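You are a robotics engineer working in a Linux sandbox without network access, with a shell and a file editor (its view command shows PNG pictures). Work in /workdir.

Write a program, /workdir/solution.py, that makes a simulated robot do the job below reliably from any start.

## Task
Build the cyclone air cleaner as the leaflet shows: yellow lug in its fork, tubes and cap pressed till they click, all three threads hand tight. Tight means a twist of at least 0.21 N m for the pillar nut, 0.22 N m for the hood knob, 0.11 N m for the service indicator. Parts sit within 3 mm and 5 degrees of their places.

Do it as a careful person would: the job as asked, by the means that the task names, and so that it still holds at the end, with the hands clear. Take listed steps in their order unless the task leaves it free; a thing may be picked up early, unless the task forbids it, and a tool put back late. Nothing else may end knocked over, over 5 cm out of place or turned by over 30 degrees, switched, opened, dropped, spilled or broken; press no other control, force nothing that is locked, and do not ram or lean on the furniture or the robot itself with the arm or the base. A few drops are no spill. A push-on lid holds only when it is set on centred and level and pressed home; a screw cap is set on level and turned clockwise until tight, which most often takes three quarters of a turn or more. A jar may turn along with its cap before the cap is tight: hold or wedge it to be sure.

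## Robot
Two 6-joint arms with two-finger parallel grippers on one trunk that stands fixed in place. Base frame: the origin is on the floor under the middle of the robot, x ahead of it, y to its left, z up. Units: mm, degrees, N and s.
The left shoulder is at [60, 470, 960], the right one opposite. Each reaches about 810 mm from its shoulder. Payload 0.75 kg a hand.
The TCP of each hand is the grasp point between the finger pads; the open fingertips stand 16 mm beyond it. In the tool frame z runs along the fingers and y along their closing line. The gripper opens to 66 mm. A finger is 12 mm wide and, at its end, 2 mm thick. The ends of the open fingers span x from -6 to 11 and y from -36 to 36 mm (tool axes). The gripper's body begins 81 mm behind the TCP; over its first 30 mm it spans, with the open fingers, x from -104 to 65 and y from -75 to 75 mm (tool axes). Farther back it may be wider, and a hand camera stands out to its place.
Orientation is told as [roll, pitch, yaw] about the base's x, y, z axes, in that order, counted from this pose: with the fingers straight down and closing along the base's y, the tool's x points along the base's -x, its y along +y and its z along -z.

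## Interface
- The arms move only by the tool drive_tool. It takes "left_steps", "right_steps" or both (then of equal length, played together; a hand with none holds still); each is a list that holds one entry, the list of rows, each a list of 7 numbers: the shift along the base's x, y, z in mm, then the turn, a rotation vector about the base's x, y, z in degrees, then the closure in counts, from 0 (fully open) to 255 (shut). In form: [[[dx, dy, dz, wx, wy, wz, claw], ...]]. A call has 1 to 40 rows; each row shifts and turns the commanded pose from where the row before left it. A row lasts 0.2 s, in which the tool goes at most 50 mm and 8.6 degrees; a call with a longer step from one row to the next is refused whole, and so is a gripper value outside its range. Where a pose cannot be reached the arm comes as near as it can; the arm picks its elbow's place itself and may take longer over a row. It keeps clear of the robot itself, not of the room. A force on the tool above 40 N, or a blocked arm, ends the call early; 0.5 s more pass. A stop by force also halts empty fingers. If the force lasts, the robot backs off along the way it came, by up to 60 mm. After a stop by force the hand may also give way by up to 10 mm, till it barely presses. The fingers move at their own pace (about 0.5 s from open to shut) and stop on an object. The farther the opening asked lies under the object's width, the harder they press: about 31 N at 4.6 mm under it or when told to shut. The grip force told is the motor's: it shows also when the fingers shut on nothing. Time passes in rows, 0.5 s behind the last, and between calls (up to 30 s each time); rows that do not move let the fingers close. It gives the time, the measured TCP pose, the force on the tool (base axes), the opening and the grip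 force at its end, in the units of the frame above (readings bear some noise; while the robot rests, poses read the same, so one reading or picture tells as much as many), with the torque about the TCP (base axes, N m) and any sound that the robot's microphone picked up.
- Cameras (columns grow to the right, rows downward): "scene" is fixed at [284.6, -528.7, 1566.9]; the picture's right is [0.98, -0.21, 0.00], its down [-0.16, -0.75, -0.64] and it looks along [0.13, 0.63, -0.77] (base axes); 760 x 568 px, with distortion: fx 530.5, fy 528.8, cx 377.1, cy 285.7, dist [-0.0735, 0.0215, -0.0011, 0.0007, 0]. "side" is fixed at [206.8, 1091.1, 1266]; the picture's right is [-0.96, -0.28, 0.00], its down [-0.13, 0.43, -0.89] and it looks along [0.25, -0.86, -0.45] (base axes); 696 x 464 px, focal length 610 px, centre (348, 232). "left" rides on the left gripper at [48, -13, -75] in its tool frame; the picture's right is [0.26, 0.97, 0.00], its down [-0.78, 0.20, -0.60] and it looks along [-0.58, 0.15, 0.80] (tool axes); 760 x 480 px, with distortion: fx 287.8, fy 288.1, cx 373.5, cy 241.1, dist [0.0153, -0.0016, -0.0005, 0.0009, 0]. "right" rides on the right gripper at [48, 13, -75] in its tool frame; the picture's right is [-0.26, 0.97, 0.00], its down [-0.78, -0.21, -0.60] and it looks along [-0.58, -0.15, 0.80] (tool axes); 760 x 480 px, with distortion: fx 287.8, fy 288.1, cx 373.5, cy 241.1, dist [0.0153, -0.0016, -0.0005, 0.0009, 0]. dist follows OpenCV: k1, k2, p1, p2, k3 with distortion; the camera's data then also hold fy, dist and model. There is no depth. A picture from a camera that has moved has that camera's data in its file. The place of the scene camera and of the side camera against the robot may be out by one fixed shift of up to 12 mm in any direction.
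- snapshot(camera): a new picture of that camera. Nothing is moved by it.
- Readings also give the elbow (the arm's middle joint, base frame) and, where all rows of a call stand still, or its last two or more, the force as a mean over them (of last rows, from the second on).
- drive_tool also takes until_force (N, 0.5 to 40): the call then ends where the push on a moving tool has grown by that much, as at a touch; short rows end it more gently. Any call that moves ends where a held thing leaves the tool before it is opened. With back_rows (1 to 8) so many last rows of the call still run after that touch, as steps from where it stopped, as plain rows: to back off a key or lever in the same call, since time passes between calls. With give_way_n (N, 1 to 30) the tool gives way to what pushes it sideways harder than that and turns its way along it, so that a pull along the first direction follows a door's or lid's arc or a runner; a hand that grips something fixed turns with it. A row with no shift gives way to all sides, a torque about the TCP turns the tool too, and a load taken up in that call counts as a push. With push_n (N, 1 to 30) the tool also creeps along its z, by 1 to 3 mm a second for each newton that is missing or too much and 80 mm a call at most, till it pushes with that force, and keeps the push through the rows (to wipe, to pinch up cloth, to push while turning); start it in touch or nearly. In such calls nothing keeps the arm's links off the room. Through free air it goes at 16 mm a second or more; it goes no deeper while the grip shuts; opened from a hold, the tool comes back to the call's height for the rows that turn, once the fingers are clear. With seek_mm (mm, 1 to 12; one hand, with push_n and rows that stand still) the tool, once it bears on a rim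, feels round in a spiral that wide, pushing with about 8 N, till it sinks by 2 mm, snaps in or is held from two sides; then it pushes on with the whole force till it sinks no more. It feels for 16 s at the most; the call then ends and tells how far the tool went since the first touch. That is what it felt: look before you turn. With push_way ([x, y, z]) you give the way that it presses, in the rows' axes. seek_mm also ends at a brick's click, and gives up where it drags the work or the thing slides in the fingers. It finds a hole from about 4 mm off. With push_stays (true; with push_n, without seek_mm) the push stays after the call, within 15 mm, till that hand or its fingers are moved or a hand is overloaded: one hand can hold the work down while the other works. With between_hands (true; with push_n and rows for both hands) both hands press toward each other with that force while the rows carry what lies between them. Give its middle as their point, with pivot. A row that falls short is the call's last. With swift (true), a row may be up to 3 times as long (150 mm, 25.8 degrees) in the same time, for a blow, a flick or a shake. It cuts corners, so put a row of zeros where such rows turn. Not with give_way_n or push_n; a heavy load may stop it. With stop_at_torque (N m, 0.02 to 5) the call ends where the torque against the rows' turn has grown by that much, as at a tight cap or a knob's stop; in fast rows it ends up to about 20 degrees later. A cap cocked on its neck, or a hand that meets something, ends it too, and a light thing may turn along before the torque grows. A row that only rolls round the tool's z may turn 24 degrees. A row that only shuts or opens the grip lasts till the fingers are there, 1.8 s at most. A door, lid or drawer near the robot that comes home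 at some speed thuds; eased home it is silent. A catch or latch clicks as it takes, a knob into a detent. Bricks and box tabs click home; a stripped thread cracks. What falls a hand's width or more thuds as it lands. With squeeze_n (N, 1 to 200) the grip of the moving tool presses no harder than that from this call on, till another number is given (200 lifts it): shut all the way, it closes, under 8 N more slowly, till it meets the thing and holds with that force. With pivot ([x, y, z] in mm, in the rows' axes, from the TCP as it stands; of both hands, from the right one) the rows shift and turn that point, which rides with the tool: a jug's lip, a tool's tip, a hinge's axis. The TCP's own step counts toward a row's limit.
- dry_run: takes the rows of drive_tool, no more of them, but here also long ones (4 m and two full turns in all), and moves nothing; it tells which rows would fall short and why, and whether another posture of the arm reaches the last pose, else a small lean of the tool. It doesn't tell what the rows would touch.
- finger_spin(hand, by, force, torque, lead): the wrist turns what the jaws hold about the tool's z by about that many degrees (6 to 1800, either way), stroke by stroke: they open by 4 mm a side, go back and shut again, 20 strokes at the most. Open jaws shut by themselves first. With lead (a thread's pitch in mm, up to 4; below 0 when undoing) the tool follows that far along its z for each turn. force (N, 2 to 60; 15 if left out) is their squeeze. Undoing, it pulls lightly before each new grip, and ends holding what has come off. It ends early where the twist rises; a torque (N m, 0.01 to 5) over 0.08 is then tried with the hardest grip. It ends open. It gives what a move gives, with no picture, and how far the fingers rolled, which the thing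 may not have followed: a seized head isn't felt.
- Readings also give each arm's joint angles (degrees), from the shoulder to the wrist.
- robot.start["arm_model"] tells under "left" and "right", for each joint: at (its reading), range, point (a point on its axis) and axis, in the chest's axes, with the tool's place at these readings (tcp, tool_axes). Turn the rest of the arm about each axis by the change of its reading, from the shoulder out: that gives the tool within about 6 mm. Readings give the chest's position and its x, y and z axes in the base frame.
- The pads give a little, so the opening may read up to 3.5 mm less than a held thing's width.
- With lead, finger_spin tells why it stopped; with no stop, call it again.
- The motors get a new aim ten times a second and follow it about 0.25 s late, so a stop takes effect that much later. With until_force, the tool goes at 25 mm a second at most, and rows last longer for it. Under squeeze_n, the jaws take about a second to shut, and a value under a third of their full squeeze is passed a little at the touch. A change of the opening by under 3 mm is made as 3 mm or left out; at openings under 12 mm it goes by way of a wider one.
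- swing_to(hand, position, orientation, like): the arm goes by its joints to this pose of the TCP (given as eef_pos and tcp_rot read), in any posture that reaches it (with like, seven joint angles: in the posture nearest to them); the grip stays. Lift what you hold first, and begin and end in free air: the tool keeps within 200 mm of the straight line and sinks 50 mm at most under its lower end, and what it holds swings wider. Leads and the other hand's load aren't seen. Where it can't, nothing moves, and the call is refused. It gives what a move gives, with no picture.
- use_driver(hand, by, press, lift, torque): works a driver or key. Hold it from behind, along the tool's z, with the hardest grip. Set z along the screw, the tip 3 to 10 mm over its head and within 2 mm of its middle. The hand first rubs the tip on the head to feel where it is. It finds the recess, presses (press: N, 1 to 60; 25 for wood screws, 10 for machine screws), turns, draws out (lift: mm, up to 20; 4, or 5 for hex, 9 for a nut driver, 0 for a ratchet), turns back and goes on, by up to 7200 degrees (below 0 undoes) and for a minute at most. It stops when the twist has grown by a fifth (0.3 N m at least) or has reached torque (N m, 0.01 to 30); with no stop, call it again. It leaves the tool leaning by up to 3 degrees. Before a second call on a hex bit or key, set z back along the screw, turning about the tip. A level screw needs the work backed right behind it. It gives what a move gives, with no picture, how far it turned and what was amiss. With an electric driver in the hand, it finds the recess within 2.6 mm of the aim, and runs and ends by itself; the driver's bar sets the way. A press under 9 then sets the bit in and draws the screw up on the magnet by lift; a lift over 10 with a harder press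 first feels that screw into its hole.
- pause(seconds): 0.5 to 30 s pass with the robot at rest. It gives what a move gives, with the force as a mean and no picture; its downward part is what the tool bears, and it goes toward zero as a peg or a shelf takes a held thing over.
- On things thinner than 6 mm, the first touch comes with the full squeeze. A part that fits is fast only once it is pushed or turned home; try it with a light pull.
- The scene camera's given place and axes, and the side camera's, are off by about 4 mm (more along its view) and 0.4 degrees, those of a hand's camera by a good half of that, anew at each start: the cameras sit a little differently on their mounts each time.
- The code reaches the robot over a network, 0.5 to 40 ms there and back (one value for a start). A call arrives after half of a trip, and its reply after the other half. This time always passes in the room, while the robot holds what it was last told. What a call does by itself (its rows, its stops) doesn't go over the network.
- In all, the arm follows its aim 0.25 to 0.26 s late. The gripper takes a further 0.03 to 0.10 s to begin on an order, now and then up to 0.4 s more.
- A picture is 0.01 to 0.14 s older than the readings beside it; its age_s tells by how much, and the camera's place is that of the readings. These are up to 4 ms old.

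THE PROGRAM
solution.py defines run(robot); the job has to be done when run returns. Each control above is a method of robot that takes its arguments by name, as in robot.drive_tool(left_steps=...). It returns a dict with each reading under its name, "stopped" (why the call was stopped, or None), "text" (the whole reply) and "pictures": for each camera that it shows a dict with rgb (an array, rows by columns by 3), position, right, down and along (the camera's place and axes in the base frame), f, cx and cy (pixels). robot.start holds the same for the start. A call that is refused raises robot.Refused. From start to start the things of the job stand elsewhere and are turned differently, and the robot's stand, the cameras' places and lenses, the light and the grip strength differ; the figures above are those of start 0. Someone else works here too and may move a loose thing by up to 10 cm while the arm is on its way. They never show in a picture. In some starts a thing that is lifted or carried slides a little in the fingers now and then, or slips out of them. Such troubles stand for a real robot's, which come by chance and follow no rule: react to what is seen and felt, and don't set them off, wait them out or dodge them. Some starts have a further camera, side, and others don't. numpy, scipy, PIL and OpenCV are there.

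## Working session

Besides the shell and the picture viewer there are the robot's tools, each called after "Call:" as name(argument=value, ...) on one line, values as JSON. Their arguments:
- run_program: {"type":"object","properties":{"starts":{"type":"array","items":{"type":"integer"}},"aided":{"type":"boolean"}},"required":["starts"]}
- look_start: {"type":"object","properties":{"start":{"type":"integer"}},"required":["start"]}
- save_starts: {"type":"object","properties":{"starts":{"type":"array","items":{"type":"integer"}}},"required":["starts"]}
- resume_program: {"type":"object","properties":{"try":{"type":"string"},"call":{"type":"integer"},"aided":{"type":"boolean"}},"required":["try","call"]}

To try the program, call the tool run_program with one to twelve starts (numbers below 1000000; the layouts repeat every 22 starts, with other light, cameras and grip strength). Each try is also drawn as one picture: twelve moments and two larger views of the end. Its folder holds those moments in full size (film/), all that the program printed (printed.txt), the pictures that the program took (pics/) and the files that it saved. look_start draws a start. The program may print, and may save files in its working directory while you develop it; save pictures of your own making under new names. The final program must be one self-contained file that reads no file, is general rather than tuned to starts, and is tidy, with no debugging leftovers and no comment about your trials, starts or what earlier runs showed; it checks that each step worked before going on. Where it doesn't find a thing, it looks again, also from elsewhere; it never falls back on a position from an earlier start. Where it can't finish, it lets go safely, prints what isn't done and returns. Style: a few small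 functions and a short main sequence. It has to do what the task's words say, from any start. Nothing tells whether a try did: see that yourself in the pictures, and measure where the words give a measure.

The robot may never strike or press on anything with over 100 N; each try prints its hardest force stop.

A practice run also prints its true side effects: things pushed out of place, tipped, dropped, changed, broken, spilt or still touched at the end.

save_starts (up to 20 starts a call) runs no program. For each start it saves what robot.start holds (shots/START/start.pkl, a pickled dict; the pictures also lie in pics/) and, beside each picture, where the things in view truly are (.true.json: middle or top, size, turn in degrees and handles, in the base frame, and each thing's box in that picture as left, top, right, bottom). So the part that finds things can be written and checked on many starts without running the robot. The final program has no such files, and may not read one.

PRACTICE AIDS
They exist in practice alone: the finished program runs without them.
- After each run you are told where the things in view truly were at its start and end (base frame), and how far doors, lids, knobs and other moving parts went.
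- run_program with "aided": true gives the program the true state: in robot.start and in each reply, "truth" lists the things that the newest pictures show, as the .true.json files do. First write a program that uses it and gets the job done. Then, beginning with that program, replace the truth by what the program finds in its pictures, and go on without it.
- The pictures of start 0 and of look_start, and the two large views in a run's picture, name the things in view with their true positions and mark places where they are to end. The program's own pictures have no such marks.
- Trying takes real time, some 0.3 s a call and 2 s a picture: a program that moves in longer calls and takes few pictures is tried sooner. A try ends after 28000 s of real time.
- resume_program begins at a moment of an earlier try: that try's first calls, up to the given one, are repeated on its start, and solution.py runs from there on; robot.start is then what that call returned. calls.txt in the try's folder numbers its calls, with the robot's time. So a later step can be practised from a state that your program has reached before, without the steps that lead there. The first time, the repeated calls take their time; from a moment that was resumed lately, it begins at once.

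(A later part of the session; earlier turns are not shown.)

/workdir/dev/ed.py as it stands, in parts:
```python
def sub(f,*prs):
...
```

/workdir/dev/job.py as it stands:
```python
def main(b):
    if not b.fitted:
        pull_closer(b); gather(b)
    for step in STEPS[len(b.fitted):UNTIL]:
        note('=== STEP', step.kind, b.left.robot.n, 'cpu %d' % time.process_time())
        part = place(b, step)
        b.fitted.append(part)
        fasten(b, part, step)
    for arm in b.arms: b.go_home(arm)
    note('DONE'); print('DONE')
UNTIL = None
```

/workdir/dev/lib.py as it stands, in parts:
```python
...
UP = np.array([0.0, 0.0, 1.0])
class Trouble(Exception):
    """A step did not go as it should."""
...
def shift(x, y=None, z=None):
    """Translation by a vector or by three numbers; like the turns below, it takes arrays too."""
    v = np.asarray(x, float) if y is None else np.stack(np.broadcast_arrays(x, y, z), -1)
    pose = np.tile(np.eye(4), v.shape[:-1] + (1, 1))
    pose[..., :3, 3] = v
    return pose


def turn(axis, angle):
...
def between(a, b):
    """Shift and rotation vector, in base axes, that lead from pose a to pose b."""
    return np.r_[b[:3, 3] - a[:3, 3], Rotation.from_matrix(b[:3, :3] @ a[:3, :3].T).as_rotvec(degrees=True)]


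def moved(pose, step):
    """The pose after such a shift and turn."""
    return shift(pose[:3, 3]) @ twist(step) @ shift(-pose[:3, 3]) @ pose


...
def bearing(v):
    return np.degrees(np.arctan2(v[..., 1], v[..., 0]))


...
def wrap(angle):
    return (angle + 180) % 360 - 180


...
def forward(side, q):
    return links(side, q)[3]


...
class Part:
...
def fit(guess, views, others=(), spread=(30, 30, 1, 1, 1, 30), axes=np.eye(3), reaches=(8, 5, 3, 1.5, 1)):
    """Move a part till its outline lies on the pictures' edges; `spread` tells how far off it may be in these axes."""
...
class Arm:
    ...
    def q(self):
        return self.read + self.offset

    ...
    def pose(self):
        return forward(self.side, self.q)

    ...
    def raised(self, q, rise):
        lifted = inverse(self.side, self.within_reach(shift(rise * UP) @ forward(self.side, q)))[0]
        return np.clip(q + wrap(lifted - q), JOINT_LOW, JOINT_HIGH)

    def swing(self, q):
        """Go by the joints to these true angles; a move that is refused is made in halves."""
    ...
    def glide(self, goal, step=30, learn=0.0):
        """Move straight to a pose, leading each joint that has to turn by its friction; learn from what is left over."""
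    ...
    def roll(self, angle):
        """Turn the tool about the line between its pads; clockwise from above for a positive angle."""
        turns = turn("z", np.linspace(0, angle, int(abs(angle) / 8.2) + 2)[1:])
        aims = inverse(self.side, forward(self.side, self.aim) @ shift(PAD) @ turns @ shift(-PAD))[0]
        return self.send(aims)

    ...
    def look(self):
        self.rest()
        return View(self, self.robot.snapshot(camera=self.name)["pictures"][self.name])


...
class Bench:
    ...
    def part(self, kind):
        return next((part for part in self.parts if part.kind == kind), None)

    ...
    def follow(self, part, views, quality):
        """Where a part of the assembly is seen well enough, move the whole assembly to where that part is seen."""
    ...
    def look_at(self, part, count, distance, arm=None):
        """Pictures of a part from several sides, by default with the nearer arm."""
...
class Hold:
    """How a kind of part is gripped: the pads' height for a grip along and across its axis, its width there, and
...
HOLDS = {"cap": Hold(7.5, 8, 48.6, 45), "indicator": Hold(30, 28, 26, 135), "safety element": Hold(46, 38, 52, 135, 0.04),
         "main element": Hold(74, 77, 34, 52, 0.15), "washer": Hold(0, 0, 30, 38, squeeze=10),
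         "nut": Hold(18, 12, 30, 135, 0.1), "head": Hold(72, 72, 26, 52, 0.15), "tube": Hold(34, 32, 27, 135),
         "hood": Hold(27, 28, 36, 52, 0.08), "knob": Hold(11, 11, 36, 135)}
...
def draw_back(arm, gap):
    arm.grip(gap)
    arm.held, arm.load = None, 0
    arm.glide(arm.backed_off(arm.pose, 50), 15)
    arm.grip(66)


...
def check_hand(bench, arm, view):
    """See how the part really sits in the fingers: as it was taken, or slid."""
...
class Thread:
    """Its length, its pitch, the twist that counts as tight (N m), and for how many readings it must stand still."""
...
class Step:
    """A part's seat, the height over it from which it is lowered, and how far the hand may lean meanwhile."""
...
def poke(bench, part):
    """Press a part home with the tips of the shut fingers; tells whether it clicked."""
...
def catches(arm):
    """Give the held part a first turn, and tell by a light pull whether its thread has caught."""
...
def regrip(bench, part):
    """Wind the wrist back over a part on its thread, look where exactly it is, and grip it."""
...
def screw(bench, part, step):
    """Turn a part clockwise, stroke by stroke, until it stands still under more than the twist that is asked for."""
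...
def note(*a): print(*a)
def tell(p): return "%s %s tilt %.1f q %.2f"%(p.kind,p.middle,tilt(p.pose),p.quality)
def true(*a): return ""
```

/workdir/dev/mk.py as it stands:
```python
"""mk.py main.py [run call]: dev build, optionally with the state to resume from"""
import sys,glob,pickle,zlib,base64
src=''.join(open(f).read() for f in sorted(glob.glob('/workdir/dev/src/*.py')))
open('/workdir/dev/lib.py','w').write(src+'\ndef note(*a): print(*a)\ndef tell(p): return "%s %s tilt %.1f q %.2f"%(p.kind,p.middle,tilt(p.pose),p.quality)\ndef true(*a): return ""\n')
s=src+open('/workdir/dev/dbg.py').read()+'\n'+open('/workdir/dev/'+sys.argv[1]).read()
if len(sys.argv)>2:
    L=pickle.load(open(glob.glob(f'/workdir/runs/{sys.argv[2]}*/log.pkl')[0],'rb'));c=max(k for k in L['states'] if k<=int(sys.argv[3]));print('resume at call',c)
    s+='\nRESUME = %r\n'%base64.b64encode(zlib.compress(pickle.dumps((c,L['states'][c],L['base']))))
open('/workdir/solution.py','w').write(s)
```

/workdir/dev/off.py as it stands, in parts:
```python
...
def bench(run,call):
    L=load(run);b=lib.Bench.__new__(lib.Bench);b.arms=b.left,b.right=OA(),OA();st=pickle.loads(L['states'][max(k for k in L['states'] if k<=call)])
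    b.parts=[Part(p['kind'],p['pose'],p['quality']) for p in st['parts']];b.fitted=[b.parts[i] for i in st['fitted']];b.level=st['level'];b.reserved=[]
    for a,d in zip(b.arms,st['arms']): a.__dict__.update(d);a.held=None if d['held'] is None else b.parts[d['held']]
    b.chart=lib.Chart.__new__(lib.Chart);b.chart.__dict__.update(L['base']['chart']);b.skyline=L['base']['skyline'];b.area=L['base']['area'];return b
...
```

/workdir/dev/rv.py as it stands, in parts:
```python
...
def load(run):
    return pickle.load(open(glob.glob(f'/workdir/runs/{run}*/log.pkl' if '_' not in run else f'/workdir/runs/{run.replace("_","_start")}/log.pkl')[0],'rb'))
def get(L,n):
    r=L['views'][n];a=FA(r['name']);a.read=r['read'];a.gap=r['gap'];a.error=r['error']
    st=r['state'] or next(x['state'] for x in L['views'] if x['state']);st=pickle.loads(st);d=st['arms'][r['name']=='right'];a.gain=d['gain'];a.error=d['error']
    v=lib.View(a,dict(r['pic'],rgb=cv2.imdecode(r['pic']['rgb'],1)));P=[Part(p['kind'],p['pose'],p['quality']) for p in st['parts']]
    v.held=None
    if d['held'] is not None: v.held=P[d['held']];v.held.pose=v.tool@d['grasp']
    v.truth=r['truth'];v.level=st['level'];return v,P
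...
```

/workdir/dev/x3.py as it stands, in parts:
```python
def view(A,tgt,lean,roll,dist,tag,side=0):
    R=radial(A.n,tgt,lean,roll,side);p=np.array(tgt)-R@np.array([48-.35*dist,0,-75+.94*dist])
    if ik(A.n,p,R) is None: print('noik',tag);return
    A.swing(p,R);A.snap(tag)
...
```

```bash
cd /workdir/dev; cat off.py | head -60; for s in 0 2 1; do awk '/=== STEP head/,/=== STEP tube/' ../runs/035_start$s/trace.txt | grep -v '^   #.*gap' | sed 's/  */ /g; s/\[ /[/g' | cut -c1-230 | head -24; done
```

```text
"""offline robot: swings are perfect"""
from rv import *
class OA(lib.Arm):
    quiet=False
    def __init__(s,n='left'):
        s.name=n;s.side=1 if n=='right' else -1;s.error=np.zeros(12);s.gain=np.ones(3);s.held=None;s.grasp=None;s.gap=66;s.load=0
        s.home=lib.inverse(s.side,lib.outward(s.side,(270,-520*s.side,1080)))[0];s.read=s.home
    def swing(s,q):
        if not s.quiet: print('swing',s.name,q,lib.forward(s.side,q)[:3,3])
        s.read=q-s.offset
def bench(run,call):
    L=load(run);b=lib.Bench.__new__(lib.Bench);b.arms=b.left,b.right=OA(),OA();st=pickle.loads(L['states'][max(k for k in L['states'] if k<=call)])
    b.parts=[Part(p['kind'],p['pose'],p['quality']) for p in st['parts']];b.fitted=[b.parts[i] for i in st['fitted']];b.level=st['level'];b.reserved=[]
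    for a,d in zip(b.arms,st['arms']): a.__dict__.update(d);a.held=None if d['held'] is None else b.parts[d['held']]
    b.chart=lib.Chart.__new__(lib.Chart);b.chart.__dict__.update(L['base']['chart']);b.skyline=L['base']['skyline'];b.area=L['base']['area'];return b
def cached(i):
    P,lev,ch,sky,E=pickle.load(open(f'/workdir/dev/cache/{i}.pkl','rb'));b=lib.Bench.__new__(lib.Bench);b.arms=b.left,b.right=OA('left'),OA('right')
    b.parts=[Part(*p) for p in P];b.fitted=[];b.reserved=[];b.level=lev;b.chart=lib.Chart.__new__(lib.Chart);b.chart.__dict__.update(ch);b.skyline=sky
    for p in b.parts: lib.grounded(p,lev)
    b.chart.clutter=lambda k:np.uint8(sky>0);b.map_out()
    return b
=== STEP head 784 cpu 113
FETCH head [651.3 534.4 783.5] tilt 0.0 yaw -96.5 q 0.60 cost 1.1 lean 10
 #787 view 79
 hover q 0.46 [-0.3 0.2 0.3] TRUE head [647.0, 532.0, 786.0] yaw -97.0 tilt 0
 gap 25.4 grasp off [-0.8 0.1 -1.5 -0.1 -0.1 -0.2]
#798 swing_to REFUSED it found no way there; nothing moved
refused [-9.4 49.5 43.4 9.2 78.6 122.6] [25.8 25.4 30.5 -9.6 115.8 -58.9]
 #803 view 80
in hand q 0.51 0.53 [0.3 0.5 0.9 0. -0. 0. ] [0.3 0.5 1.1 0. 0. 0.1] head [508.9 288. 1025.6] tilt 0.9 yaw 51.5 q 0.51 TRUE head [511.0, 282.0, 1028.0] yaw 49.0 tilt 1
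 follow canister q 0.00 [0. 0. 0.]
 lowered [-1.4 5.1 6.6 0.6 0.5 1.1] wanted 4 [-7.5 3.9 13. ] 24.5
 #841 view 81
in hand q 0.44 0.48 [-3.4 0.1 -0.8 0. -2.9 -0. ] [-3.6 0.1 -1. 0. -3.2 -0. ] head [507.7 291.3 870.6] tilt 2.1 yaw 52.4 q 0.44 TRUE head [509.0, 285.0, 873.0] yaw 35.0 tilt 2
 lowered [-0.8 5. 6.4 0.7 0.2 0.2] wanted 5 [-13.1 8.1 6.9] 23.6
 #856 view 82
in hand q 0.42 0.48 [-3.3 0.4 -1. -0.3 -2.9 -0.1] [-3.6 0.5 -1.2 -0.4 -3.2 -0.1] head [509.4 290.9 875. ] tilt 2.2 yaw 54.3 q 0.48 TRUE head [511.0, 285.0, 878.0] yaw 37.0 tilt 2
 lowered [-0.4 3.2 6.6 0.5 0. 0.4] wanted 4 [-7.6 6.6 7.9] 23.6
 #870 view 83
in hand q 0.43 0.47 [-3.2 0.2 -1. -0.2 -2.8 -0.1] [-3.4 0.3 -1.2 -0.2 -3. -0.1] head [510.9 289.5 873.5] tilt 2.0 yaw 49.5 q 0.43 TRUE head [512.0, 283.0, 877.0] yaw 32.0 tilt 2
 lowered [2.8 2.8 6.3 0.1 -0.5 -0.2] wanted 1 [0.1 3.5 18. ] 23.6
 #886 view 84
in hand q 0.42 0.45 [-2.5 -0.1 -1. 0. -2.2 0. ] [-2.7 -0.1 -1.2 0. -2.6 0.1] head [510.5 289.6 874.7] tilt 2.2 yaw 56.5 q 0.42 TRUE head [512.0, 283.0, 878.0] yaw 39.0 tilt 3
 lowered [0.3 0.8 -0.6 0.3 -0. -0.5] wanted -4 [0.6 1.5 9.5] 23.6
 #898 view 85
=== STEP head 922 cpu 120
FETCH head [628.9 477.9 786.4] tilt 0.0 yaw -64.2 q 0.59 cost 0.4 lean 10
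 #925 view 105
 hover q 0.64 [-0.5 0.7 0.3] TRUE head [614.0, 479.0, 786.0] yaw -64.0 tilt 0
 gap 24.3 grasp off [-2.4 -2. -2.4 0.3 -0.2 -0.1]
 #941 view 106
in hand q 0.50 0.51 [0.7 0.1 0.3 0.3 -0. -0. ] [0.8 0.1 0.4 0.3 0. -0. ] head [452.9 289.6 1017.6] tilt 0.8 yaw 175.3 q 0.50 TRUE head [444.0, 297.0, 1018.0] yaw 176.0 tilt 1
 follow canister q 0.00 [0. 0. 0.]
 lowered [0.3 1.1 6.2 0.2 -0.1 0.2] wanted 4 [-3. 2.6 14.5] 23.6
 #978 view 107
in hand q 0.43 0.47 [1.7 0.9 -0.3 -0.5 1.7 0.1] [2. 0.9 -0.2 -0.6 2.1 0.1] head [450.8 290.6 875.4] tilt 2.2 yaw 175.2 q 0.43 TRUE head [441.0, 298.0, 876.0] yaw -177.0 tilt 2
 lowered [0.7 0.8 6.3 0.1 -0.2 0.1] wanted 4 [-5.2 3.8 14. ] 23.8
 #987 view 108
in hand q 0.43 0.45 [2. 0.5 -0.6 -0.4 1.7 0.1] [2.3 0.5 -0.5 -0.4 2.1 0.2] head [450.9 290.5 875.4] tilt 2.0 yaw 177.4 q 0.43 TRUE head [440.0, 298.0, 876.0] yaw -175.0 tilt 2
 lowered [-0.7 0.9 6.5 0.1 0. 0.1] wanted 4 [-5.2 4. 15.8] 23.8
 #993 view 109
in hand q 0.45 0.48 [1.9 0.1 -0.5 -0.1 1.7 0. ] [2.3 0.1 -0.5 -0.2 2.1 0.1] head [450.5 290.3 875.1] tilt 1.9 yaw 172.4 q 0.45 TRUE head [441.0, 298.0, 876.0] yaw -180.0 tilt 2
 lowered [1.5 0.7 -0.6 -0.2 -0.1 0.2] wanted -4 [-3.3 3.7 15.2] 23.8
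 #1005 view 110
 #1008 view 111
 follow canister q 0.46 [0.9 0.4 -1.7]
SEATED? head [450.4 289.6 863.8] tilt 0.1 yaw 173.7 q 0.44 [-1.5 0.1 -0.5 0.1 -0.1 0.5] TRUE head [440.0, 297.0, 864.0] yaw -172.0 tilt 0
=== STEP tube 1008 cpu 122
=== STEP head 682 cpu 114
FETCH head [641.3 544.8 785.3] tilt 0.0 yaw -129.0 q 0.61 cost 0.3 lean 10
 #685 view 77
 hover q 0.64 [-0.5 -0.1 0.3] TRUE head [639.0, 549.0, 786.0] yaw -129.0 tilt 0
 gap 23.7 grasp off [3.2 -0.9 -1.9 0.2 0.4 0.1]
 #694 view 78
in hand q 0.24 0.49 [1.5 0.5 0.5 -0.1 0.1 0.2] [-1.3 0.3 4. 0.1 -0.4 0.1] head [508.8 334.6 1011.3] tilt 0.4 yaw -93.5 q 0.49 TRUE head [505.0, 337.0, 1012.0] yaw -96.0 tilt 0
 follow canister q 0.00 [0. 0. 0.]
 lowered [-0.4 0.1 78.6 0.1 -0.1 -0.1] wanted 76 [-4.1 1.3 8.7] 23.7
 #714 view 79
in hand q 0.52 0.53 [0.2 0.1 -0.1 -0. 0.1 0. ] [0.2 0.1 -0.1 0. 0.2 0.2] head [504.8 334.2 947.8] tilt 0.3 yaw -93.6 q 0.52 TRUE head [501.0, 337.0, 949.0] yaw -96.0 tilt 0
 lowered [-1. 1.3 -0.1 0.2 0.3 -0.2] wanted -3 [-7.9 1.8 12. ] 23.7
 #745 view 80
 #748 view 81
 follow canister q 0.45 [-1.9 1.2 -0.4]
SEATED? head [504.3 335. 862.4] tilt 0.1 yaw -93.4 q 0.65 [0.8 -0.1 -0.9 0.1 -0.1 0.5] TRUE head [501.0, 337.0, 864.0] yaw -93.0 tilt 0
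=== STEP tube 748 cpu 115
```

```bash
cd /workdir/dev; export OMP_NUM_THREADS=1 OPENBLAS_NUM_THREADS=1; cat rv.py | head -30; cat ed.py
```

```text
"""rv.py run n[:kind[:half]] ... : show logged views (whole, or zoomed on a part with its believed outline)"""
from sv import *
def load(run):
    return pickle.load(open(glob.glob(f'/workdir/runs/{run}*/log.pkl' if '_' not in run else f'/workdir/runs/{run.replace("_","_start")}/log.pkl')[0],'rb'))
def get(L,n):
    r=L['views'][n];a=FA(r['name']);a.read=r['read'];a.gap=r['gap'];a.error=r['error']
    st=r['state'] or next(x['state'] for x in L['views'] if x['state']);st=pickle.loads(st);d=st['arms'][r['name']=='right'];a.gain=d['gain'];a.error=d['error']
    v=lib.View(a,dict(r['pic'],rgb=cv2.imdecode(r['pic']['rgb'],1)));P=[Part(p['kind'],p['pose'],p['quality']) for p in st['parts']]
    v.held=None
    if d['held'] is not None: v.held=P[d['held']];v.held.pose=v.tool@d['grasp']
    v.truth=r['truth'];v.level=st['level'];return v,P
if __name__=='__main__':
    L=load(sys.argv[1]);ims=[]
    for a in sys.argv[2:]:
        n,*k=a.split(':');v,P=get(L,int(n))
        if not k: ims.append(lab(v.rgb.copy(),a));continue
        p=min([p for p in P if p.kind.startswith(k[0].rstrip('-'))],key=lambda p:norm(p.middle-apply(v.tool,[0,0,30])[0]));h=float(k[1]) if k[1:] else p.size*1.5
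        ims.append(lab(zoom(v,p.middle,h) if k[0].endswith('-') else show(p,v,[o for o in P if o is not p],h),a))
    if any(i.shape!=ims[0].shape for i in ims): ims=[cv2.resize(i,(570,360)) if i.shape[1]>500 else cv2.copyMakeBorder(cv2.resize(i,(360,360)),0,0,0,210,0) for i in ims]
    sheet(ims,min(len(ims),2 if ims[0].shape[1]>500 else 3))
def sub(f,*prs):
    import glob
    f=(glob.glob('/workdir/dev/src/'+f+'*')+[f])[0];s=open(f).read()
    for a,b in zip(prs[::2],prs[1::2]):
        if isinstance(a,tuple):
            assert s.count(a[0])==1,(f,a[0],s.count(a[0]));i=s.index(a[0]);j=s.index(a[1],i) if a[1] else len(s);s=s[:i]+b+s[j:]
        else:
            assert s.count(a)==1,(f,a,s.count(a));s=s.replace(a,b)
    open(f,'w').write(s)
```

```bash
cd /workdir/dev; export OMP_NUM_THREADS=1 OPENBLAS_NUM_THREADS=1; python mk.py job.py >/dev/null; cat > t_head.py <<'E'
from rv import *
for run,ns in (('035_0',range(80,87)),('035_2',range(106,112)),('035_1',range(78,82))):
    L=load(run)
    for n in ns:
        v,P=get(L,n);h=next(p for p in P if p.kind=='head');O=[p for p in P if p is not h]
        T=[t for t in v.truth if t['name']=='cyclone head'];ty=T[0]['yaw'] if T else 0
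        out=[]
        for y in (0,-12,12):
            f=lib.fit(Part('head',h.pose@lib.turn('z',y)),[v],O,(4,4,3,.5,.5,12),reaches=(6,4,2,1,1))
            out.append('%5.1f q%.2f'%(lib.wrap(lib.bearing(f.pose[:,0])-ty),f.quality))
        print(run,n,'held' if v.held else '    ','%5.1f |'%lib.wrap(lib.bearing(h.pose[:,0])-ty),*out)
E
python t_head.py; python rv.py 035_0 80 81:head 85:head 85:head-
```

```text
035_0 80 held   2.5 |   0.3 q0.58   0.0 q0.58  14.7 q0.48
035_0 81 held  17.4 |  17.4 q0.46   0.2 q0.54  33.1 q0.47
035_0 82 held  17.4 |  17.1 q0.45  -0.0 q0.55  32.8 q0.48
035_0 83 held  17.5 |  18.1 q0.44   0.2 q0.53  33.1 q0.47
035_0 84 held  17.5 |  16.5 q0.43   0.2 q0.51  27.5 q0.45
035_0 85       23.5 |  26.9 q0.52  -0.0 q0.68  33.1 q0.52
035_0 86       23.5 |  26.8 q0.52   7.7 q0.51  33.5 q0.52
035_2 106 held  -0.7 |  -0.7 q0.52  -9.8 q0.45  10.1 q0.46
035_2 107 held  -7.8 |   0.1 q0.51 -18.8 q0.43   0.1 q0.50
035_2 108 held  -7.5 |   0.3 q0.50 -18.1 q0.42   0.3 q0.50
035_2 109 held  -7.6 |   0.2 q0.48 -18.8 q0.44   0.2 q0.48
035_2 110      -13.1 | -12.7 q0.42 -26.4 q0.44   0.0 q0.59
035_2 111      -13.1 |  -9.7 q0.51 -26.7 q0.50  -0.0 q0.66
035_1 78 held   2.5 |   0.3 q0.52 -13.4 q0.46  12.6 q0.47
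035_1 79 held   2.4 |   0.4 q0.57  -5.0 q0.52  17.9 q0.48
035_1 80       -0.5 |  -0.3 q0.67  -9.5 q0.49   9.9 q0.48
035_1 81       -0.5 |  -0.6 q0.63 -11.7 q0.47   8.0 q0.49
```

View /workdir/v/a.png

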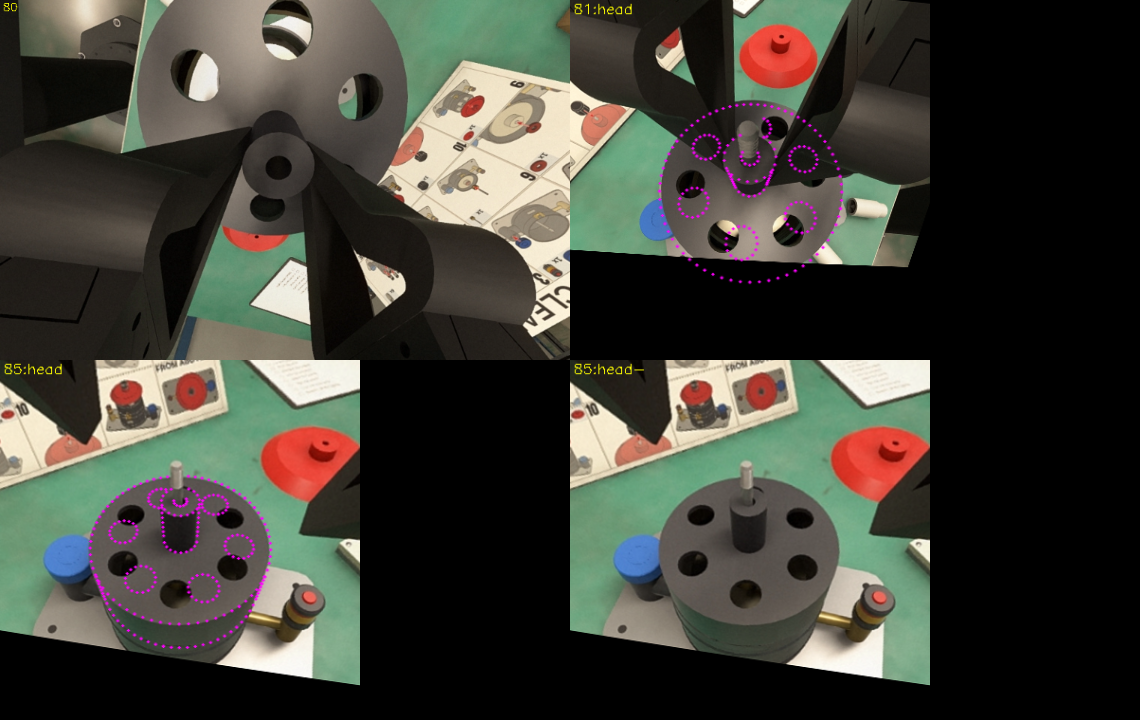

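```bash
cd /workdir/dev; grep -h SEATED ../runs/035_start*/trace.txt | sed 's/  */ /g; s/\[ /[/g; s/TRUE.*//; s/SEATED? //; s/\[[^]]*\] tilt.*q/q/' | sort | cut -c1-70 | awk '{printf "%s; ", $0} END {print ""}'; grep -h "follow" ../runs/035_start*/trace.txt | awk '{a[$2]=a[$2]" "$4} END {for (k in a) print k, a[k]}' | sed 's/0\././g'
```

```text
cap q 0.48 [-0.7 0.7 0.2 0.2 0.1 0. ] ; cap q 0.58 [0.5 -0.2 -1. -0. -0.1 -0. ] ; cap q 0.59 [-0.1 -0.1 -1. 0.1 0. -0. ] ; cap q 0.67 [0.1 0.3 -1.8 0.1 -0. -0. ] ; head q 0.44 [-1.5 0.1 -0.5 0.1 -0.1 0.5] ; head q 0.50 [1.1 -1.2 0.3 -0. 0.4 6.7] ; head q 0.65 [0.8 -0.1 -0.9 0.1 -0.1 0.5] ; hood q 0.65 [0.8 -0.5 0.5 -0. 0.1 -0. ] ; indicator q 0.48 [-1. 0.4 0.6 -0.1 -0.1 -0. ] ; indicator q 0.49 [-0. 0.2 0. 0.1 -0.1 0. ] ; indicator q 0.55 [-0.1 0.1 -0.2 -0.1 -0.1 -0. ] ; indicator q 0.55 [-0.3 -0.4 0.4 0. 0. -0. ] ; knob q 0.63 [0.7 0.7 -0.9 -0. 0.1 -0. ] ; main element q 0.60 [0.6 0.1 1.3 -0.1 -0.3 0. ] ; main element q 0.64 [0.9 -0.1 1. -0.1 0.1 -0. ] ; main element q 0.65 [0.8 -0.6 0.1 0.1 -0.2 0. ] ; main element q 0.65 [1. -0.3 0.1 -0.1 -0.1 0. ] ; nut q 0.34 [-0.4 0.1 -0.7 0. 0.2 0. ] ; nut q 0.36 [0.2 0.2 -1.1 -0.1 0.2 -0. ] ; nut q 0.37 [0.5 0.3 -1.5 0. 0. -0. ] ; safety element q 0.47 [0.5 -0.7 0.9 -0.1 -0.4 0. ] ; safety element q 0.48 [-0.1 -0.4 -0.2 -0. -0.3 -0. ] ; safety element q 0.50 [0.6 0.2 -0.4 0. -0.3 -0. ] ; safety element q 0.51 [0.5 -0. 0.3 -0.1 -0.3 0. ] ; tube q 0.07 [-0.7 0.4 -0.1 0. 0. -0. ] ; tube q 0.07 [-0.8 0.6 0. -0. 0. 0. ] ; tube q 0.07 [-1. 1. -0. 0. 0. -0.] ; tube q 0.07 [1.8 -2.4 -0. -0. 0. 0. ] ; tube q 0.07 [2.2 -1.1 -0.3 -0. -0. -0. ] ; tube q 0.08 [-0.9 2.1 -0.2 -0. 0. 0. ] ; tube q 0.08 [-1.6 1.8 -0.2 0. 0. 0. ] ; tube q 0.11 [0.5 -1.5 0.4 0. -0. -0. ] ; tube q 0.12 [0.9 -1.8 -0.1 0. -0.1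 -0. ] ; tube q 0.12 [1.4 -1.6 -0.1 0. -0. 0. ] ; tube q 0.53 [-0.5 0.7 -0.3 -0. -0. -0. ] ; tube q 0.54 [-0.3 0.5 -0.7 0. 0. 0. ] ; tube q 0.55 [0.5 0.6 -0.6 -0.1 0. -0. ] ; tube q 0.56 [-1.4 1.1 -0.1 -0. 0. -0. ] ; tube q 0.56 [0.2 0.8 -0.6 0. 0. 0. ] ; tube q 0.57 [-0.8 0.9 0.1 -0. 0. 0. ] ; washer q 0.62 [-1.1 -0.7 0.4 0. 0.1 0. ] ; washer q 0.64 [1.1 -0. 1. -0. 0.1 0. ] ; washer q 0.65 [0.6 0.2 0.5 -0. 0. -0. ] ; washer q 0.67 [0.3 -0.3 0. 0. -0. 0. ] ; 
canister  .60 .55 .50 .58 .51 .59 .49 .48 .33 .55 .54 .53 .50 .54 .00 .41 .45 .48 .49 .46 .47 .54 .47 .51 .57 .45 .55 .44 .45 .42 .50 .53 .47 .60 .51 .00 .45 .43 .38 .44 .48 .47 .48 .00 .44 .00 .41 .59 .57 .57 .54 .41 .52 .48 .43 .00 .52 .64 .53 .59 .49 .00 .46 .49 .48 .48 .49 .50 .42 .46 .43 .47 .39 .45 .39 .36 .29 .37 .56 .45
nut  .38 .37 .42 .29 .38 .39 .36 .30 .29 .26 .36 .24 .33 .43 .36 .37 .43 .35 .32 .43 .35 .29 .29 .42 .37 .37 .39 .37 .36 .39 .36 .37 .37 .34 .37 .34 .39 .29 .34
knob  .56 .58 .50 .50 .54 .52 .53
head  .36 .35 .35 .33 .36 .28 .52 .56 .54 .40 .41 .50 .43 .46 .45 .48
indicator  .42 .49 .49 .49 .46 .44 .47 .46 .45 .51 .53 .52 .50 .55 .54 .55
```

```bash
cd /workdir/dev; export OMP_NUM_THREADS=1 OPENBLAS_NUM_THREADS=1; cp -r src src_old2; cat > /tmp/e.py <<'E'
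import sys; sys.path.insert(0,'/workdir/dev')
from ed import sub
sub('80',
('    """Its length, its pitch, the twist','\n\n\n@dataclass\nclass Step'),
'''    """Its length, its pitch, and the twist that counts as tight (N m)."""
    length: float
    pitch: float
    tight: float''',
'Step("nut", (0, 0, 105), 10, 0, thread=Thread(8.5, 1.5, 0.21, 12))','Step("nut", (0, 0, 104.5), 10, 0, thread=Thread(7.5, 1.25, 0.21))',
'def insert(bench, step, goal):',
'''def has_gone_in(bench, step, height):
    """Whether the lowered part is down in its seat: the head with its lug in the fork, a nut with its thread caught."""
    arm = bench.left
    if height > (5.5 if step.kind == "indicator" else 3.5):
        return False
    if step.kind == "head":
        check_hand(bench, arm, arm.look())
        return abs(between(step.seat(bench), arm.held.pose)[5]) < 8
    return step.lean > 0 or catches(arm)


def insert(bench, step, goal):''',
'        if height < 3.5 and (not step.thread or step.lean or catches(arm)):','        if has_gone_in(bench, step, height):',
'"""Wind the wrist back over a part on its thread, look where exactly it is, and grip it."""','"""Wind the wrist back over a part on its thread, look where exactly it is, and grip it without leaning on it."""',
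'''        raise Trouble(f"the {part.kind} is not between the fingers")
''','''        raise Trouble(f"the {part.kind} is not between the fingers")
    arm.swing(arm.q)


def is_tight(twists, thread):
    """Whether the last twists show a firm stop, or a lasting one that has taken well over the twist asked for."""
    return min(twists[-2:]) > 0.36 or (min(twists[-8:]) > 0.12 and max(twists[-8:]) > thread.tight + 0.08)
''',
('    arm, thread, twists = bench.left','    raise Trouble(f"the {part.kind} does not get tight")'),
'''    arm, thread, twists = bench.left, step.thread, [0]
    for _ in range(22):
        regrip(bench, part)
        wound, first = arm.q[5], len(twists)
        while arm.q[5] > -140 and sum(twist > 0.12 for twist in twists[first:]) < 10:
            if not arm.roll(8 if max(twists[-2:]) > 0.12 else 24):
                break
            twists.append(arm.twist)
            if is_tight(twists, thread):
                note('  tight', *['%d' % (100 * t) for t in twists[first:]], arm.force, arm.gap, arm.heard)  # DEV
                part.pose[2, 3] = step.seat(bench)[2, 3] - thread.length
                return draw_back(arm, HOLDS[part.kind].width + 15)
        note('  stroke', *['%d' % (100 * t) for t in twists[first:]], arm.force, arm.gap, arm.heard, true(part.kind, part.middle))  # DEV
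        sunk = thread.pitch * (wound - arm.q[5]) / 360
        part.pose[2, 3] = max(part.pose[2, 3] - sunk, step.seat(bench)[2, 3] - thread.length)
''',
('def is_seated(','def place('),
'''def is_seated(bench, part, step, sunk=0):
    """Look at the canister, and tell whether the part sits in its place, or so much deeper on its thread."""
    believed, part.pose = part.pose, shift(-sunk * UP) @ step.seat(bench)
    views = bench.look_at(part, 2, 180 + part.size, bench.left)
    bench.follow(bench.part("canister"), views, 0.25)
    seat, others = part.pose, bench.others(part)
    seen = fit(rightly_turned(part, views, others), views, others, (4, 4, 1, 0.3, 0.3, 4), reaches=(5, 3, 2, 1))
    off = between(seat, seen.pose)
    note('SEATED?', tell(seen), off, true(part.kind, seen.middle))  # DEV
    seated = seen.quality > 0.25 and norm(off[:2]) < 4 and off[2] < 4 and abs(off[5]) < 8
    part.pose = moved(seat, off * [1, 1, 0, 0, 0, 1]) if seated else believed
    return seated


''',
('    arm = bench.left\n    for _ in range(3):\n        try:\n            if step.thread','def run('),
'''    arm = bench.left
    for _ in range(3):
        try:
            if step.thread:
                screw(bench, part, step)
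                if not is_seated(bench, part, step, step.thread.length):
                    continue
            if not step.clicks or "snap" in arm.heard or poke(bench, part):
                return
        except Trouble as trouble:
            print(f"Trying again: {trouble}.")
            draw_back(arm, 66)
        if not is_seated(bench, part, step, (step.seat(bench) - part.pose)[2, 3]):
            break
    raise Trouble(f"the {step.kind} is not fast")


''')
sub('70','"nut": Hold(18, 12,','"nut": Hold(19, 12,')
sub('75','    if seen.quality > 0.25:\n        part.pose = seen.pose','    if seen.quality > 0.15:\n        part.pose = seen.pose',
'    seen = fit(part, [arm.look()], bench.others(part), (20, 20, 1, 2, 2, 30))',
'    views, others = [arm.look()], bench.others(part)\n    seen = fit(rightly_turned(part, views, others), views, others, (20, 20, 1, 2, 2, 30))',
'    part.pose = view.tool @ arm.grasp\n','    part.pose = rightly_turned(Part(part.kind, view.tool @ arm.grasp), [view], bench.others(part)).pose\n',
'''    """Lift the held part, carry it to a little over a pose, and look."""
    arm.glide(forward(arm.side, arm.raised(arm.q, 50)), 15)
''','''    """Lift the held part, off the pillar if it is on it, carry it to a little over a pose, and look."""
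    place = (arm.pose @ arm.grasp - bench.part("canister").pose)[:3, 3]
    rise = max(215 - place[2], 0) if norm(place[:2]) < 25 else 50
    arm.glide(forward(arm.side, arm.raised(arm.q, rise)), 10)
''')
sub('77','''    """Lift the held part clear and set it down on a free spot."""''','''    """Set the held part down on a free spot."""''',
'        arm.glide(forward(arm.side, arm.raised(arm.q, max(bench.level + 215 - (arm.pose @ arm.grasp)[2, 3], 0))), 8)\n','')
sub('55','def lug_votes(','''def rightly_turned(part, views, others):
    """The part; if it is the head, turned by up to a twelfth of a turn to where its holes are seen."""
    if part.kind != "head":
        return part
    seen = max((fit(Part("head", part.pose @ turn("z", yaw)), views, others, (4, 4, 3, 0.5, 0.5, 12), reaches=(6, 4, 2, 1))
                for yaw in range(-24, 25, 12)), key=lambda head: head.quality)
    return Part("head", part.pose @ turn("z", between(part.pose, seen.pose)[5]))


def lug_votes(''',
'for yaw in (-9, 9)]','for yaw in (-9, -4, 4, 9)]')
E
python /tmp/e.py; python mk.py job.py
```

```text
(no output)
```

Call:
run_program(starts=[0,2,8,3,4,5], aided=true)

```text
start 0: the program ran to its end; ended at 1722 s after 1440 calls; force stops 0; side effects: none; picture: runs/044_start0/film.png
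truly, at the start (base frame, mm): cleaner canister middle [602.0, 262.0, 794.0], turned 57.0 degrees; safety element middle [514.0, 507.0, 769.0], turned -169.0 degrees; main element middle [487.0, 630.0, 782.0], turned 91.0 degrees; sealing washer middle [394.0, -118.0, 765.0], turned -81.0 degrees; cyclone head middle [647.0, 532.0, 786.0], turned -97.0 degrees; rain hood middle [607.0, -1.0, 758.0], turned -87.0 degrees; pillar nut middle [621.0, -179.0, 751.0], turned -130.0 degrees; hood knob middle [505.0, -251.0, 751.0], turned 6.0 degrees; service indicator middle [330.0, -194.0, 754.0], turned 91.0 degrees; transit cap middle [397.0, -257.0, 747.0], turned 86.0 degrees; swirl tube middle [346.0, 214.0, 752.0], turned -68.0 degrees; swirl tube middle [409.0, 343.0, 752.0], turned -57.0 degrees; swirl tube middle [366.0, 115.0, 752.0], turned 45.0 degrees; swirl tube middle [346.0, 328.0, 752.0], turned -101.0 degrees; swirl tube middle [422.0, 236.0, 753.0], turned 178.0 degrees; swirl tube middle [394.0, 286.0, 753.0], turned 44.0 degrees
truly, at the end (base frame, mm): cleaner canister middle [507.0, 282.0, 794.0], turned 50.0 degrees; safety element middle [504.0, 284.0, 777.0], turned 165.0 degrees; main element middle [504.0, 284.0, 790.0], turned 49.0 degrees; sealing washer middle [504.0, 284.0, 834.0], turned 105.0 degrees; cyclone head middle [508.0, 281.0, 864.0], turned 50.0 degrees; rain hood middle [504.0, 284.0, 914.0], turned 137.0 degrees; pillar nut middle [504.0, 284.0, 890.0], turned -99.0 degrees; hood knob middle [504.0, 284.0, 943.0], turned -62.0 degrees; service indicator middle [432.0, 197.0, 799.0], turned -137.0 degrees; transit cap middle [575.0, 369.0, 798.0], turned -45.0 degrees; swirl tube middle [550.0, 276.0, 877.0], turned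 116.0 degrees; swirl tube middle [488.0, 328.0, 877.0], turned 127.0 degrees; swirl tube middle [474.0, 248.0, 877.0], turned -98.0 degrees; swirl tube middle [520.0, 240.0, 877.0], turned -78.0 degrees; swirl tube middle [534.0, 320.0, 877.0], turned 49.0 degrees; swirl tube middle [458.0, 292.0, 877.0], turned -84.0 degrees
Trying again: the nut does not go in.
DONE

start 2: the program ran to its end; ended at 556 s after 469 calls; force stops 1, the hardest at 40 N; side effects: none; picture: runs/044_start2/film.png
truly, at the start (base frame, mm): cleaner canister middle [577.0, 213.0, 794.0], turned 169.0 degrees; safety element middle [336.0, 285.0, 769.0], turned 165.0 degrees; main element middle [412.0, 495.0, 782.0], turned -103.0 degrees; sealing washer middle [383.0, -150.0, 768.0], turned -90.0 degrees; cyclone head middle [614.0, 479.0, 786.0], turned -64.0 degrees; rain hood middle [615.0, -65.0, 758.0], turned -90.0 degrees; pillar nut middle [331.0, -132.0, 750.0], turned -142.0 degrees; hood knob middle [505.0, -313.0, 758.0], turned -3.0 degrees; service indicator middle [382.0, -38.0, 773.0], turned -66.0 degrees; transit cap middle [535.0, -337.0, 747.0], turned -175.0 degrees; swirl tube middle [479.0, 63.0, 752.0], turned 59.0 degrees; swirl tube middle [326.0, -21.0, 752.0], turned 44.0 degrees; swirl tube middle [617.0, -187.0, 752.0], turned -119.0 degrees; swirl tube middle [591.0, 76.0, 752.0], turned -2.0 degrees; swirl tube middle [312.0, -245.0, 752.0], turned 138.0 degrees; swirl tube middle [382.0, 144.0, 753.0], turned 107.0 degrees
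truly, at the end (base frame, mm): cleaner canister middle [458.0, 288.0, 794.0], turned 176.0 degrees; safety element middle [458.0, 285.0, 777.0], turned 173.0 degrees; main element middle [459.0, 285.0, 790.0], turned -128.0 degrees; sealing washer middle [457.0, 284.0, 834.0], turned -173.0 degrees; cyclone head middle [614.0, 479.0, 786.0], turned -64.0 degrees; rain hood middle [615.0, -65.0, 758.0], turned -90.0 degrees; pillar nut middle [406.0, 476.0, 751.0], turned 159.0 degrees; hood knob middle [497.0, -306.0, 751.0], turned -10.0 degrees; service indicator middle [571.0, 277.0, 799.0], turned -35.0 degrees; transit cap middle [348.0, 293.0, 798.0], turned -44.0 degrees; swirl tube middle [479.0, 63.0, 752.0], turned 59.0 degrees; swirl tube middle [326.0, -21.0, 752.0], turned 44.0 degrees; swirl tube middle [617.0, -187.0, 752.0], turned -119.0 degrees; swirl tube middle [591.0, 76.0, 752.0], turned -2.0 degrees; swirl tube middle [312.0, -245.0, 752.0], turned 138.0 degrees; swirl tube middle [382.0, 144.0, 753.0], turned 107.0 degrees
Trying again: the nut slipped out of the fingers.
Trying again: the nut slipped out of the fingers.
 line 1068, in look_at
    self.travel(arm, poses[best])
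    ~~~~~~~~~~~^^^^^^^^^^^^^^^^^^
  File "solution.py", line 1042, in travel
    arm.swing(q)
    ~~~~~~~~~^^^
  File "solution.py", line 534, in swing
    self.swing(q)
    ~~~~~~~~~~^^^
  File "solution.py", line 534, in swing
    self.swing(q)
    ~~~~~~~~~~^^^
  File "solution.py", line 534, in swing
    self.swing(q)
    ~~~~~~~~~~^^^
  [Previous line repeated 2 more times]
  File "solution.py", line 532, in swing
    raise Trouble(f"the {self.name} arm can't get there") from refusal
<run_path>.Trouble: the left arm can't get there

start 8: the program ran to its end; ended at 1554 s after 1297 calls; force stops 0; side effects: none; picture: runs/044_start8/film.png
truly, at the start (base frame, mm): cleaner canister middle [579.0, 225.0, 794.0], turned -74.0 degrees; safety element middle [367.0, 458.0, 769.0], turned 131.0 degrees; main element middle [401.0, 588.0, 782.0], turned 51.0 degrees; sealing washer middle [412.0, -207.0, 760.0], turned -85.0 degrees; cyclone head middle [610.0, 512.0, 786.0], turned -17.0 degrees; rain hood middle [615.0, -65.0, 758.0], turned -90.0 degrees; pillar nut middle [313.0, -2.0, 751.0], turned -166.0 degrees; hood knob middle [606.0, -238.0, 751.0], turned -150.0 degrees; service indicator middle [335.0, -66.0, 754.0], turned 4.0 degrees; transit cap middle [512.0, -315.0, 747.0], turned 106.0 degrees; swirl tube middle [506.0, -16.0, 752.0], turned 16.0 degrees; swirl tube middle [332.0, -119.0, 752.0], turned 173.0 degrees; swirl tube middle [421.0, 78.0, 752.0], turned 35.0 degrees; swirl tube middle [363.0, 159.0, 752.0], turned -131.0 degrees; swirl tube middle [496.0, -131.0, 753.0], turned 165.0 degrees; swirl tube middle [322.0, -214.0, 753.0], turned 94.0 degrees
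truly, at the end (base frame, mm): cleaner canister middle [501.0, 258.0, 794.0], turned -74.0 degrees; safety element middle [504.0, 259.0, 777.0], turned 107.0 degrees; main element middle [504.0, 259.0, 790.0], turned -2.0 degrees; sealing washer middle [504.0, 259.0, 834.0], turned -140.0 degrees; cyclone head middle [499.0, 257.0, 864.0], turned -75.0 degrees; rain hood middle [503.0, 259.0, 914.0], turned -88.0 degrees; pillar nut middle [504.0, 259.0, 890.0], turned 64.0 degrees; hood knob middle [504.0, 259.0, 943.0], turned 31.0 degrees; service indicator middle [472.0, 367.0, 799.0], turned 62.0 degrees; transit cap middle [534.0, 153.0, 798.0], turned 149.0 degrees; swirl tube middle [537.0, 291.0, 877.0], turned 90.0 degrees; swirl tube middle [492.0, 303.0, 877.0], turned 109.0 degrees; swirl tube middle [516.0, 213.0, 877.0], turned -102.0 degrees; swirl tube middle [550.0, 246.0, 877.0], turned 89.0 degrees; swirl tube middle [471.0, 225.0, 877.0], turned -92.0 degrees; swirl tube middle [459.0, 270.0, 877.0], turned -133.0 degrees
DONE

start 3: the program ran to its end; ended at 1727 s after 1441 calls; force stops 0; side effects: none; picture: runs/044_start3/film.png
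truly, at the start (base frame, mm): cleaner canister middle [621.0, 195.0, 794.0], turned -88.0 degrees; safety element middle [453.0, 316.0, 769.0], turned -60.0 degrees; main element middle [441.0, 619.0, 782.0], turned 173.0 degrees; sealing washer middle [446.0, -90.0, 760.0], turned -74.0 degrees; cyclone head middle [636.0, 464.0, 786.0], turned 85.0 degrees; rain hood middle [665.0, -65.0, 758.0], turned -90.0 degrees; pillar nut middle [502.0, -293.0, 751.0], turned 2.0 degrees; hood knob middle [580.0, -301.0, 751.0], turned 72.0 degrees; service indicator middle [497.0, -153.0, 773.0], turned -13.0 degrees; transit cap middle [659.0, -220.0, 747.0], turned 31.0 degrees; swirl tube middle [374.0, 18.0, 752.0], turned -142.0 degrees; swirl tube middle [434.0, 189.0, 752.0], turned -104.0 degrees; swirl tube middle [422.0, 127.0, 752.0], turned 45.0 degrees; swirl tube middle [369.0, 86.0, 752.0], turned 67.0 degrees; swirl tube middle [582.0, -5.0, 752.0], turned -5.0 degrees; swirl tube middle [479.0, 134.0, 753.0], turned -114.0 degrees
truly, at the end (base frame, mm): cleaner canister middle [509.0, 260.0, 794.0], turned -93.0 degrees; safety element middle [511.0, 260.0, 777.0], turned -64.0 degrees; main element middle [511.0, 259.0, 790.0], turned 133.0 degrees; sealing washer middle [511.0, 260.0, 834.0], turned -80.0 degrees; cyclone head middle [507.0, 260.0, 864.0], turned -93.0 degrees; rain hood middle [512.0, 259.0, 914.0], turned 37.0 degrees; pillar nut middle [512.0, 260.0, 890.0], turned -11.0 degrees; hood knob middle [512.0, 260.0, 943.0], turned -141.0 degrees; service indicator middle [518.0, 372.0, 799.0], turned -120.0 degrees; transit cap middle [505.0, 150.0, 798.0], turned 114.0 degrees; swirl tube middle [551.0, 234.0, 877.0], turned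 45.0 degrees; swirl tube middle [554.0, 281.0, 877.0], turned 99.0 degrees; swirl tube middle [473.0, 286.0, 877.0], turned -113.0 degrees; swirl tube middle [515.0, 307.0, 877.0], turned 99.0 degrees; swirl tube middle [470.0, 239.0, 877.0], turned 69.0 degrees; swirl tube middle [509.0, 213.0, 877.0], turned -101.0 degrees
DONE

start 4: the program ran to its end; ended at 1520 s after 1270 calls; force stops 0; side effects: none; picture: runs/044_start4/film.png
truly, at the start (base frame, mm): cleaner canister middle [556.0, 197.0, 794.0], turned 135.0 degrees; safety element middle [363.0, 512.0, 769.0], turned -33.0 degrees; main element middle [427.0, 665.0, 782.0], turned -97.0 degrees; sealing washer middle [383.0, -150.0, 768.0], turned -90.0 degrees; cyclone head middle [638.0, 475.0, 786.0], turned 167.0 degrees; rain hood middle [615.0, -65.0, 758.0], turned -90.0 degrees; pillar nut middle [329.0, -300.0, 749.0], turned -92.0 degrees; hood knob middle [616.0, -298.0, 758.0], turned -88.0 degrees; service indicator middle [317.0, -160.0, 754.0], turned 178.0 degrees; transit cap middle [565.0, -291.0, 747.0], turned 11.0 degrees; swirl tube middle [512.0, -166.0, 752.0], turned -26.0 degrees; swirl tube middle [385.0, -93.0, 773.0], turned -112.0 degrees; swirl tube middle [310.0, 218.0, 752.0], turned -177.0 degrees; swirl tube middle [352.0, 278.0, 752.0], turned -115.0 degrees; swirl tube middle [315.0, 142.0, 753.0], turned 27.0 degrees; swirl tube middle [644.0, -185.0, 753.0], turned -101.0 degrees
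truly, at the end (base frame, mm): cleaner canister middle [490.0, 344.0, 794.0], turned 134.0 degrees; safety element middle [488.0, 342.0, 777.0], turned -59.0 degrees; main element middle [487.0, 343.0, 790.0], turned -142.0 degrees; cyclone head middle [492.0, 345.0, 864.0], turned 134.0 degrees; rain hood middle [489.0, 342.0, 914.0], turned -85.0 degrees; pillar nut middle [488.0, 342.0, 890.0], turned -57.0 degrees; hood knob middle [488.0, 342.0, 943.0], turned -120.0 degrees; service indicator middle [566.0, 261.0, 799.0], turned -115.0 degrees; transit cap middle [411.0, 421.0, 798.0], turned 156.0 degrees; swirl tube middle [534.0, 353.0, 877.0], turned -3.0 degrees; swirl tube middle [443.0, 331.0, 877.0], turned -26.0 degrees; swirl tube middle [456.0, 376.0, 877.0], turned 86.0 degrees; swirl tube middle [521.0, 308.0, 877.0], turned 76.0 degrees; swirl tube middle [476.0, 297.0, 877.0], turned -141.0 degrees; swirl tube middle [502.0, 387.0, 877.0], turned 42.0 degrees
DONE

start 5: the program ran to its end; ended at 1652 s after 1404 calls; force stops 0; side effects: none; picture: runs/044_start5/film.png
truly, at the start (base frame, mm): cleaner canister middle [537.0, 150.0, 794.0], turned -90.0 degrees; safety element middle [399.0, 415.0, 769.0], turned 126.0 degrees; main element middle [377.0, 266.0, 782.0], turned -23.0 degrees; sealing washer middle [383.0, -200.0, 768.0], turned -90.0 degrees; cyclone head middle [630.0, 482.0, 786.0], turned -121.0 degrees; rain hood middle [615.0, -115.0, 758.0], turned -90.0 degrees; pillar nut middle [501.0, -223.0, 750.0], turned 49.0 degrees; hood knob middle [574.0, -314.0, 751.0], turned -13.0 degrees; service indicator middle [327.0, -305.0, 754.0], turned -14.0 degrees; transit cap middle [641.0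, -255.0, 747.0], turned -50.0 degrees; swirl tube middle [653.0, 113.0, 752.0], turned 125.0 degrees; swirl tube middle [370.0, 2.0, 752.0], turned -90.0 degrees; swirl tube middle [401.0, 103.0, 752.0], turned -158.0 degrees; swirl tube middle [353.0, 67.0, 752.0], turned -13.0 degrees; swirl tube middle [423.0, 22.0, 753.0], turned -125.0 degrees; swirl tube middle [317.0, -51.0, 753.0], turned 16.0 degrees
truly, at the end (base frame, mm): cleaner canister middle [472.0, 321.0, 794.0], turned -90.0 degrees; safety element middle [475.0, 321.0, 777.0], turned 114.0 degrees; main element middle [476.0, 321.0, 790.0], turned -12.0 degrees; sealing washer middle [476.0, 321.0, 834.0], turned -132.0 degrees; cyclone head middle [470.0, 321.0, 864.0], turned -90.0 degrees; rain hood middle [476.0, 321.0, 914.0], turned -46.0 degrees; pillar nut middle [475.0, 321.0, 890.0], turned 52.0 degrees; hood knob middle [475.0, 321.0, 943.0], turned 171.0 degrees; service indicator middle [474.0, 434.0, 799.0], turned -11.0 degrees; transit cap middle [475.0, 211.0, 798.0], turned 19.0 degrees; swirl tube middle [475.0, 368.0, 877.0], turned 57.0 degrees; swirl tube middle [435.0, 297.0, 877.0], turned -120.0 degrees; swirl tube middle [516.0, 297.0, 877.0], turned 93.0 degrees; swirl tube middle [476.0, 274.0, 877.0], turned -88.0 degrees; swirl tube middle [435.0, 344.0, 877.0], turned -127.0 degrees; swirl tube middle [516.0, 344.0, 877.0], turned 64.0 degrees
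Trying again: the hood slipped out of the fingers.
DONE
```

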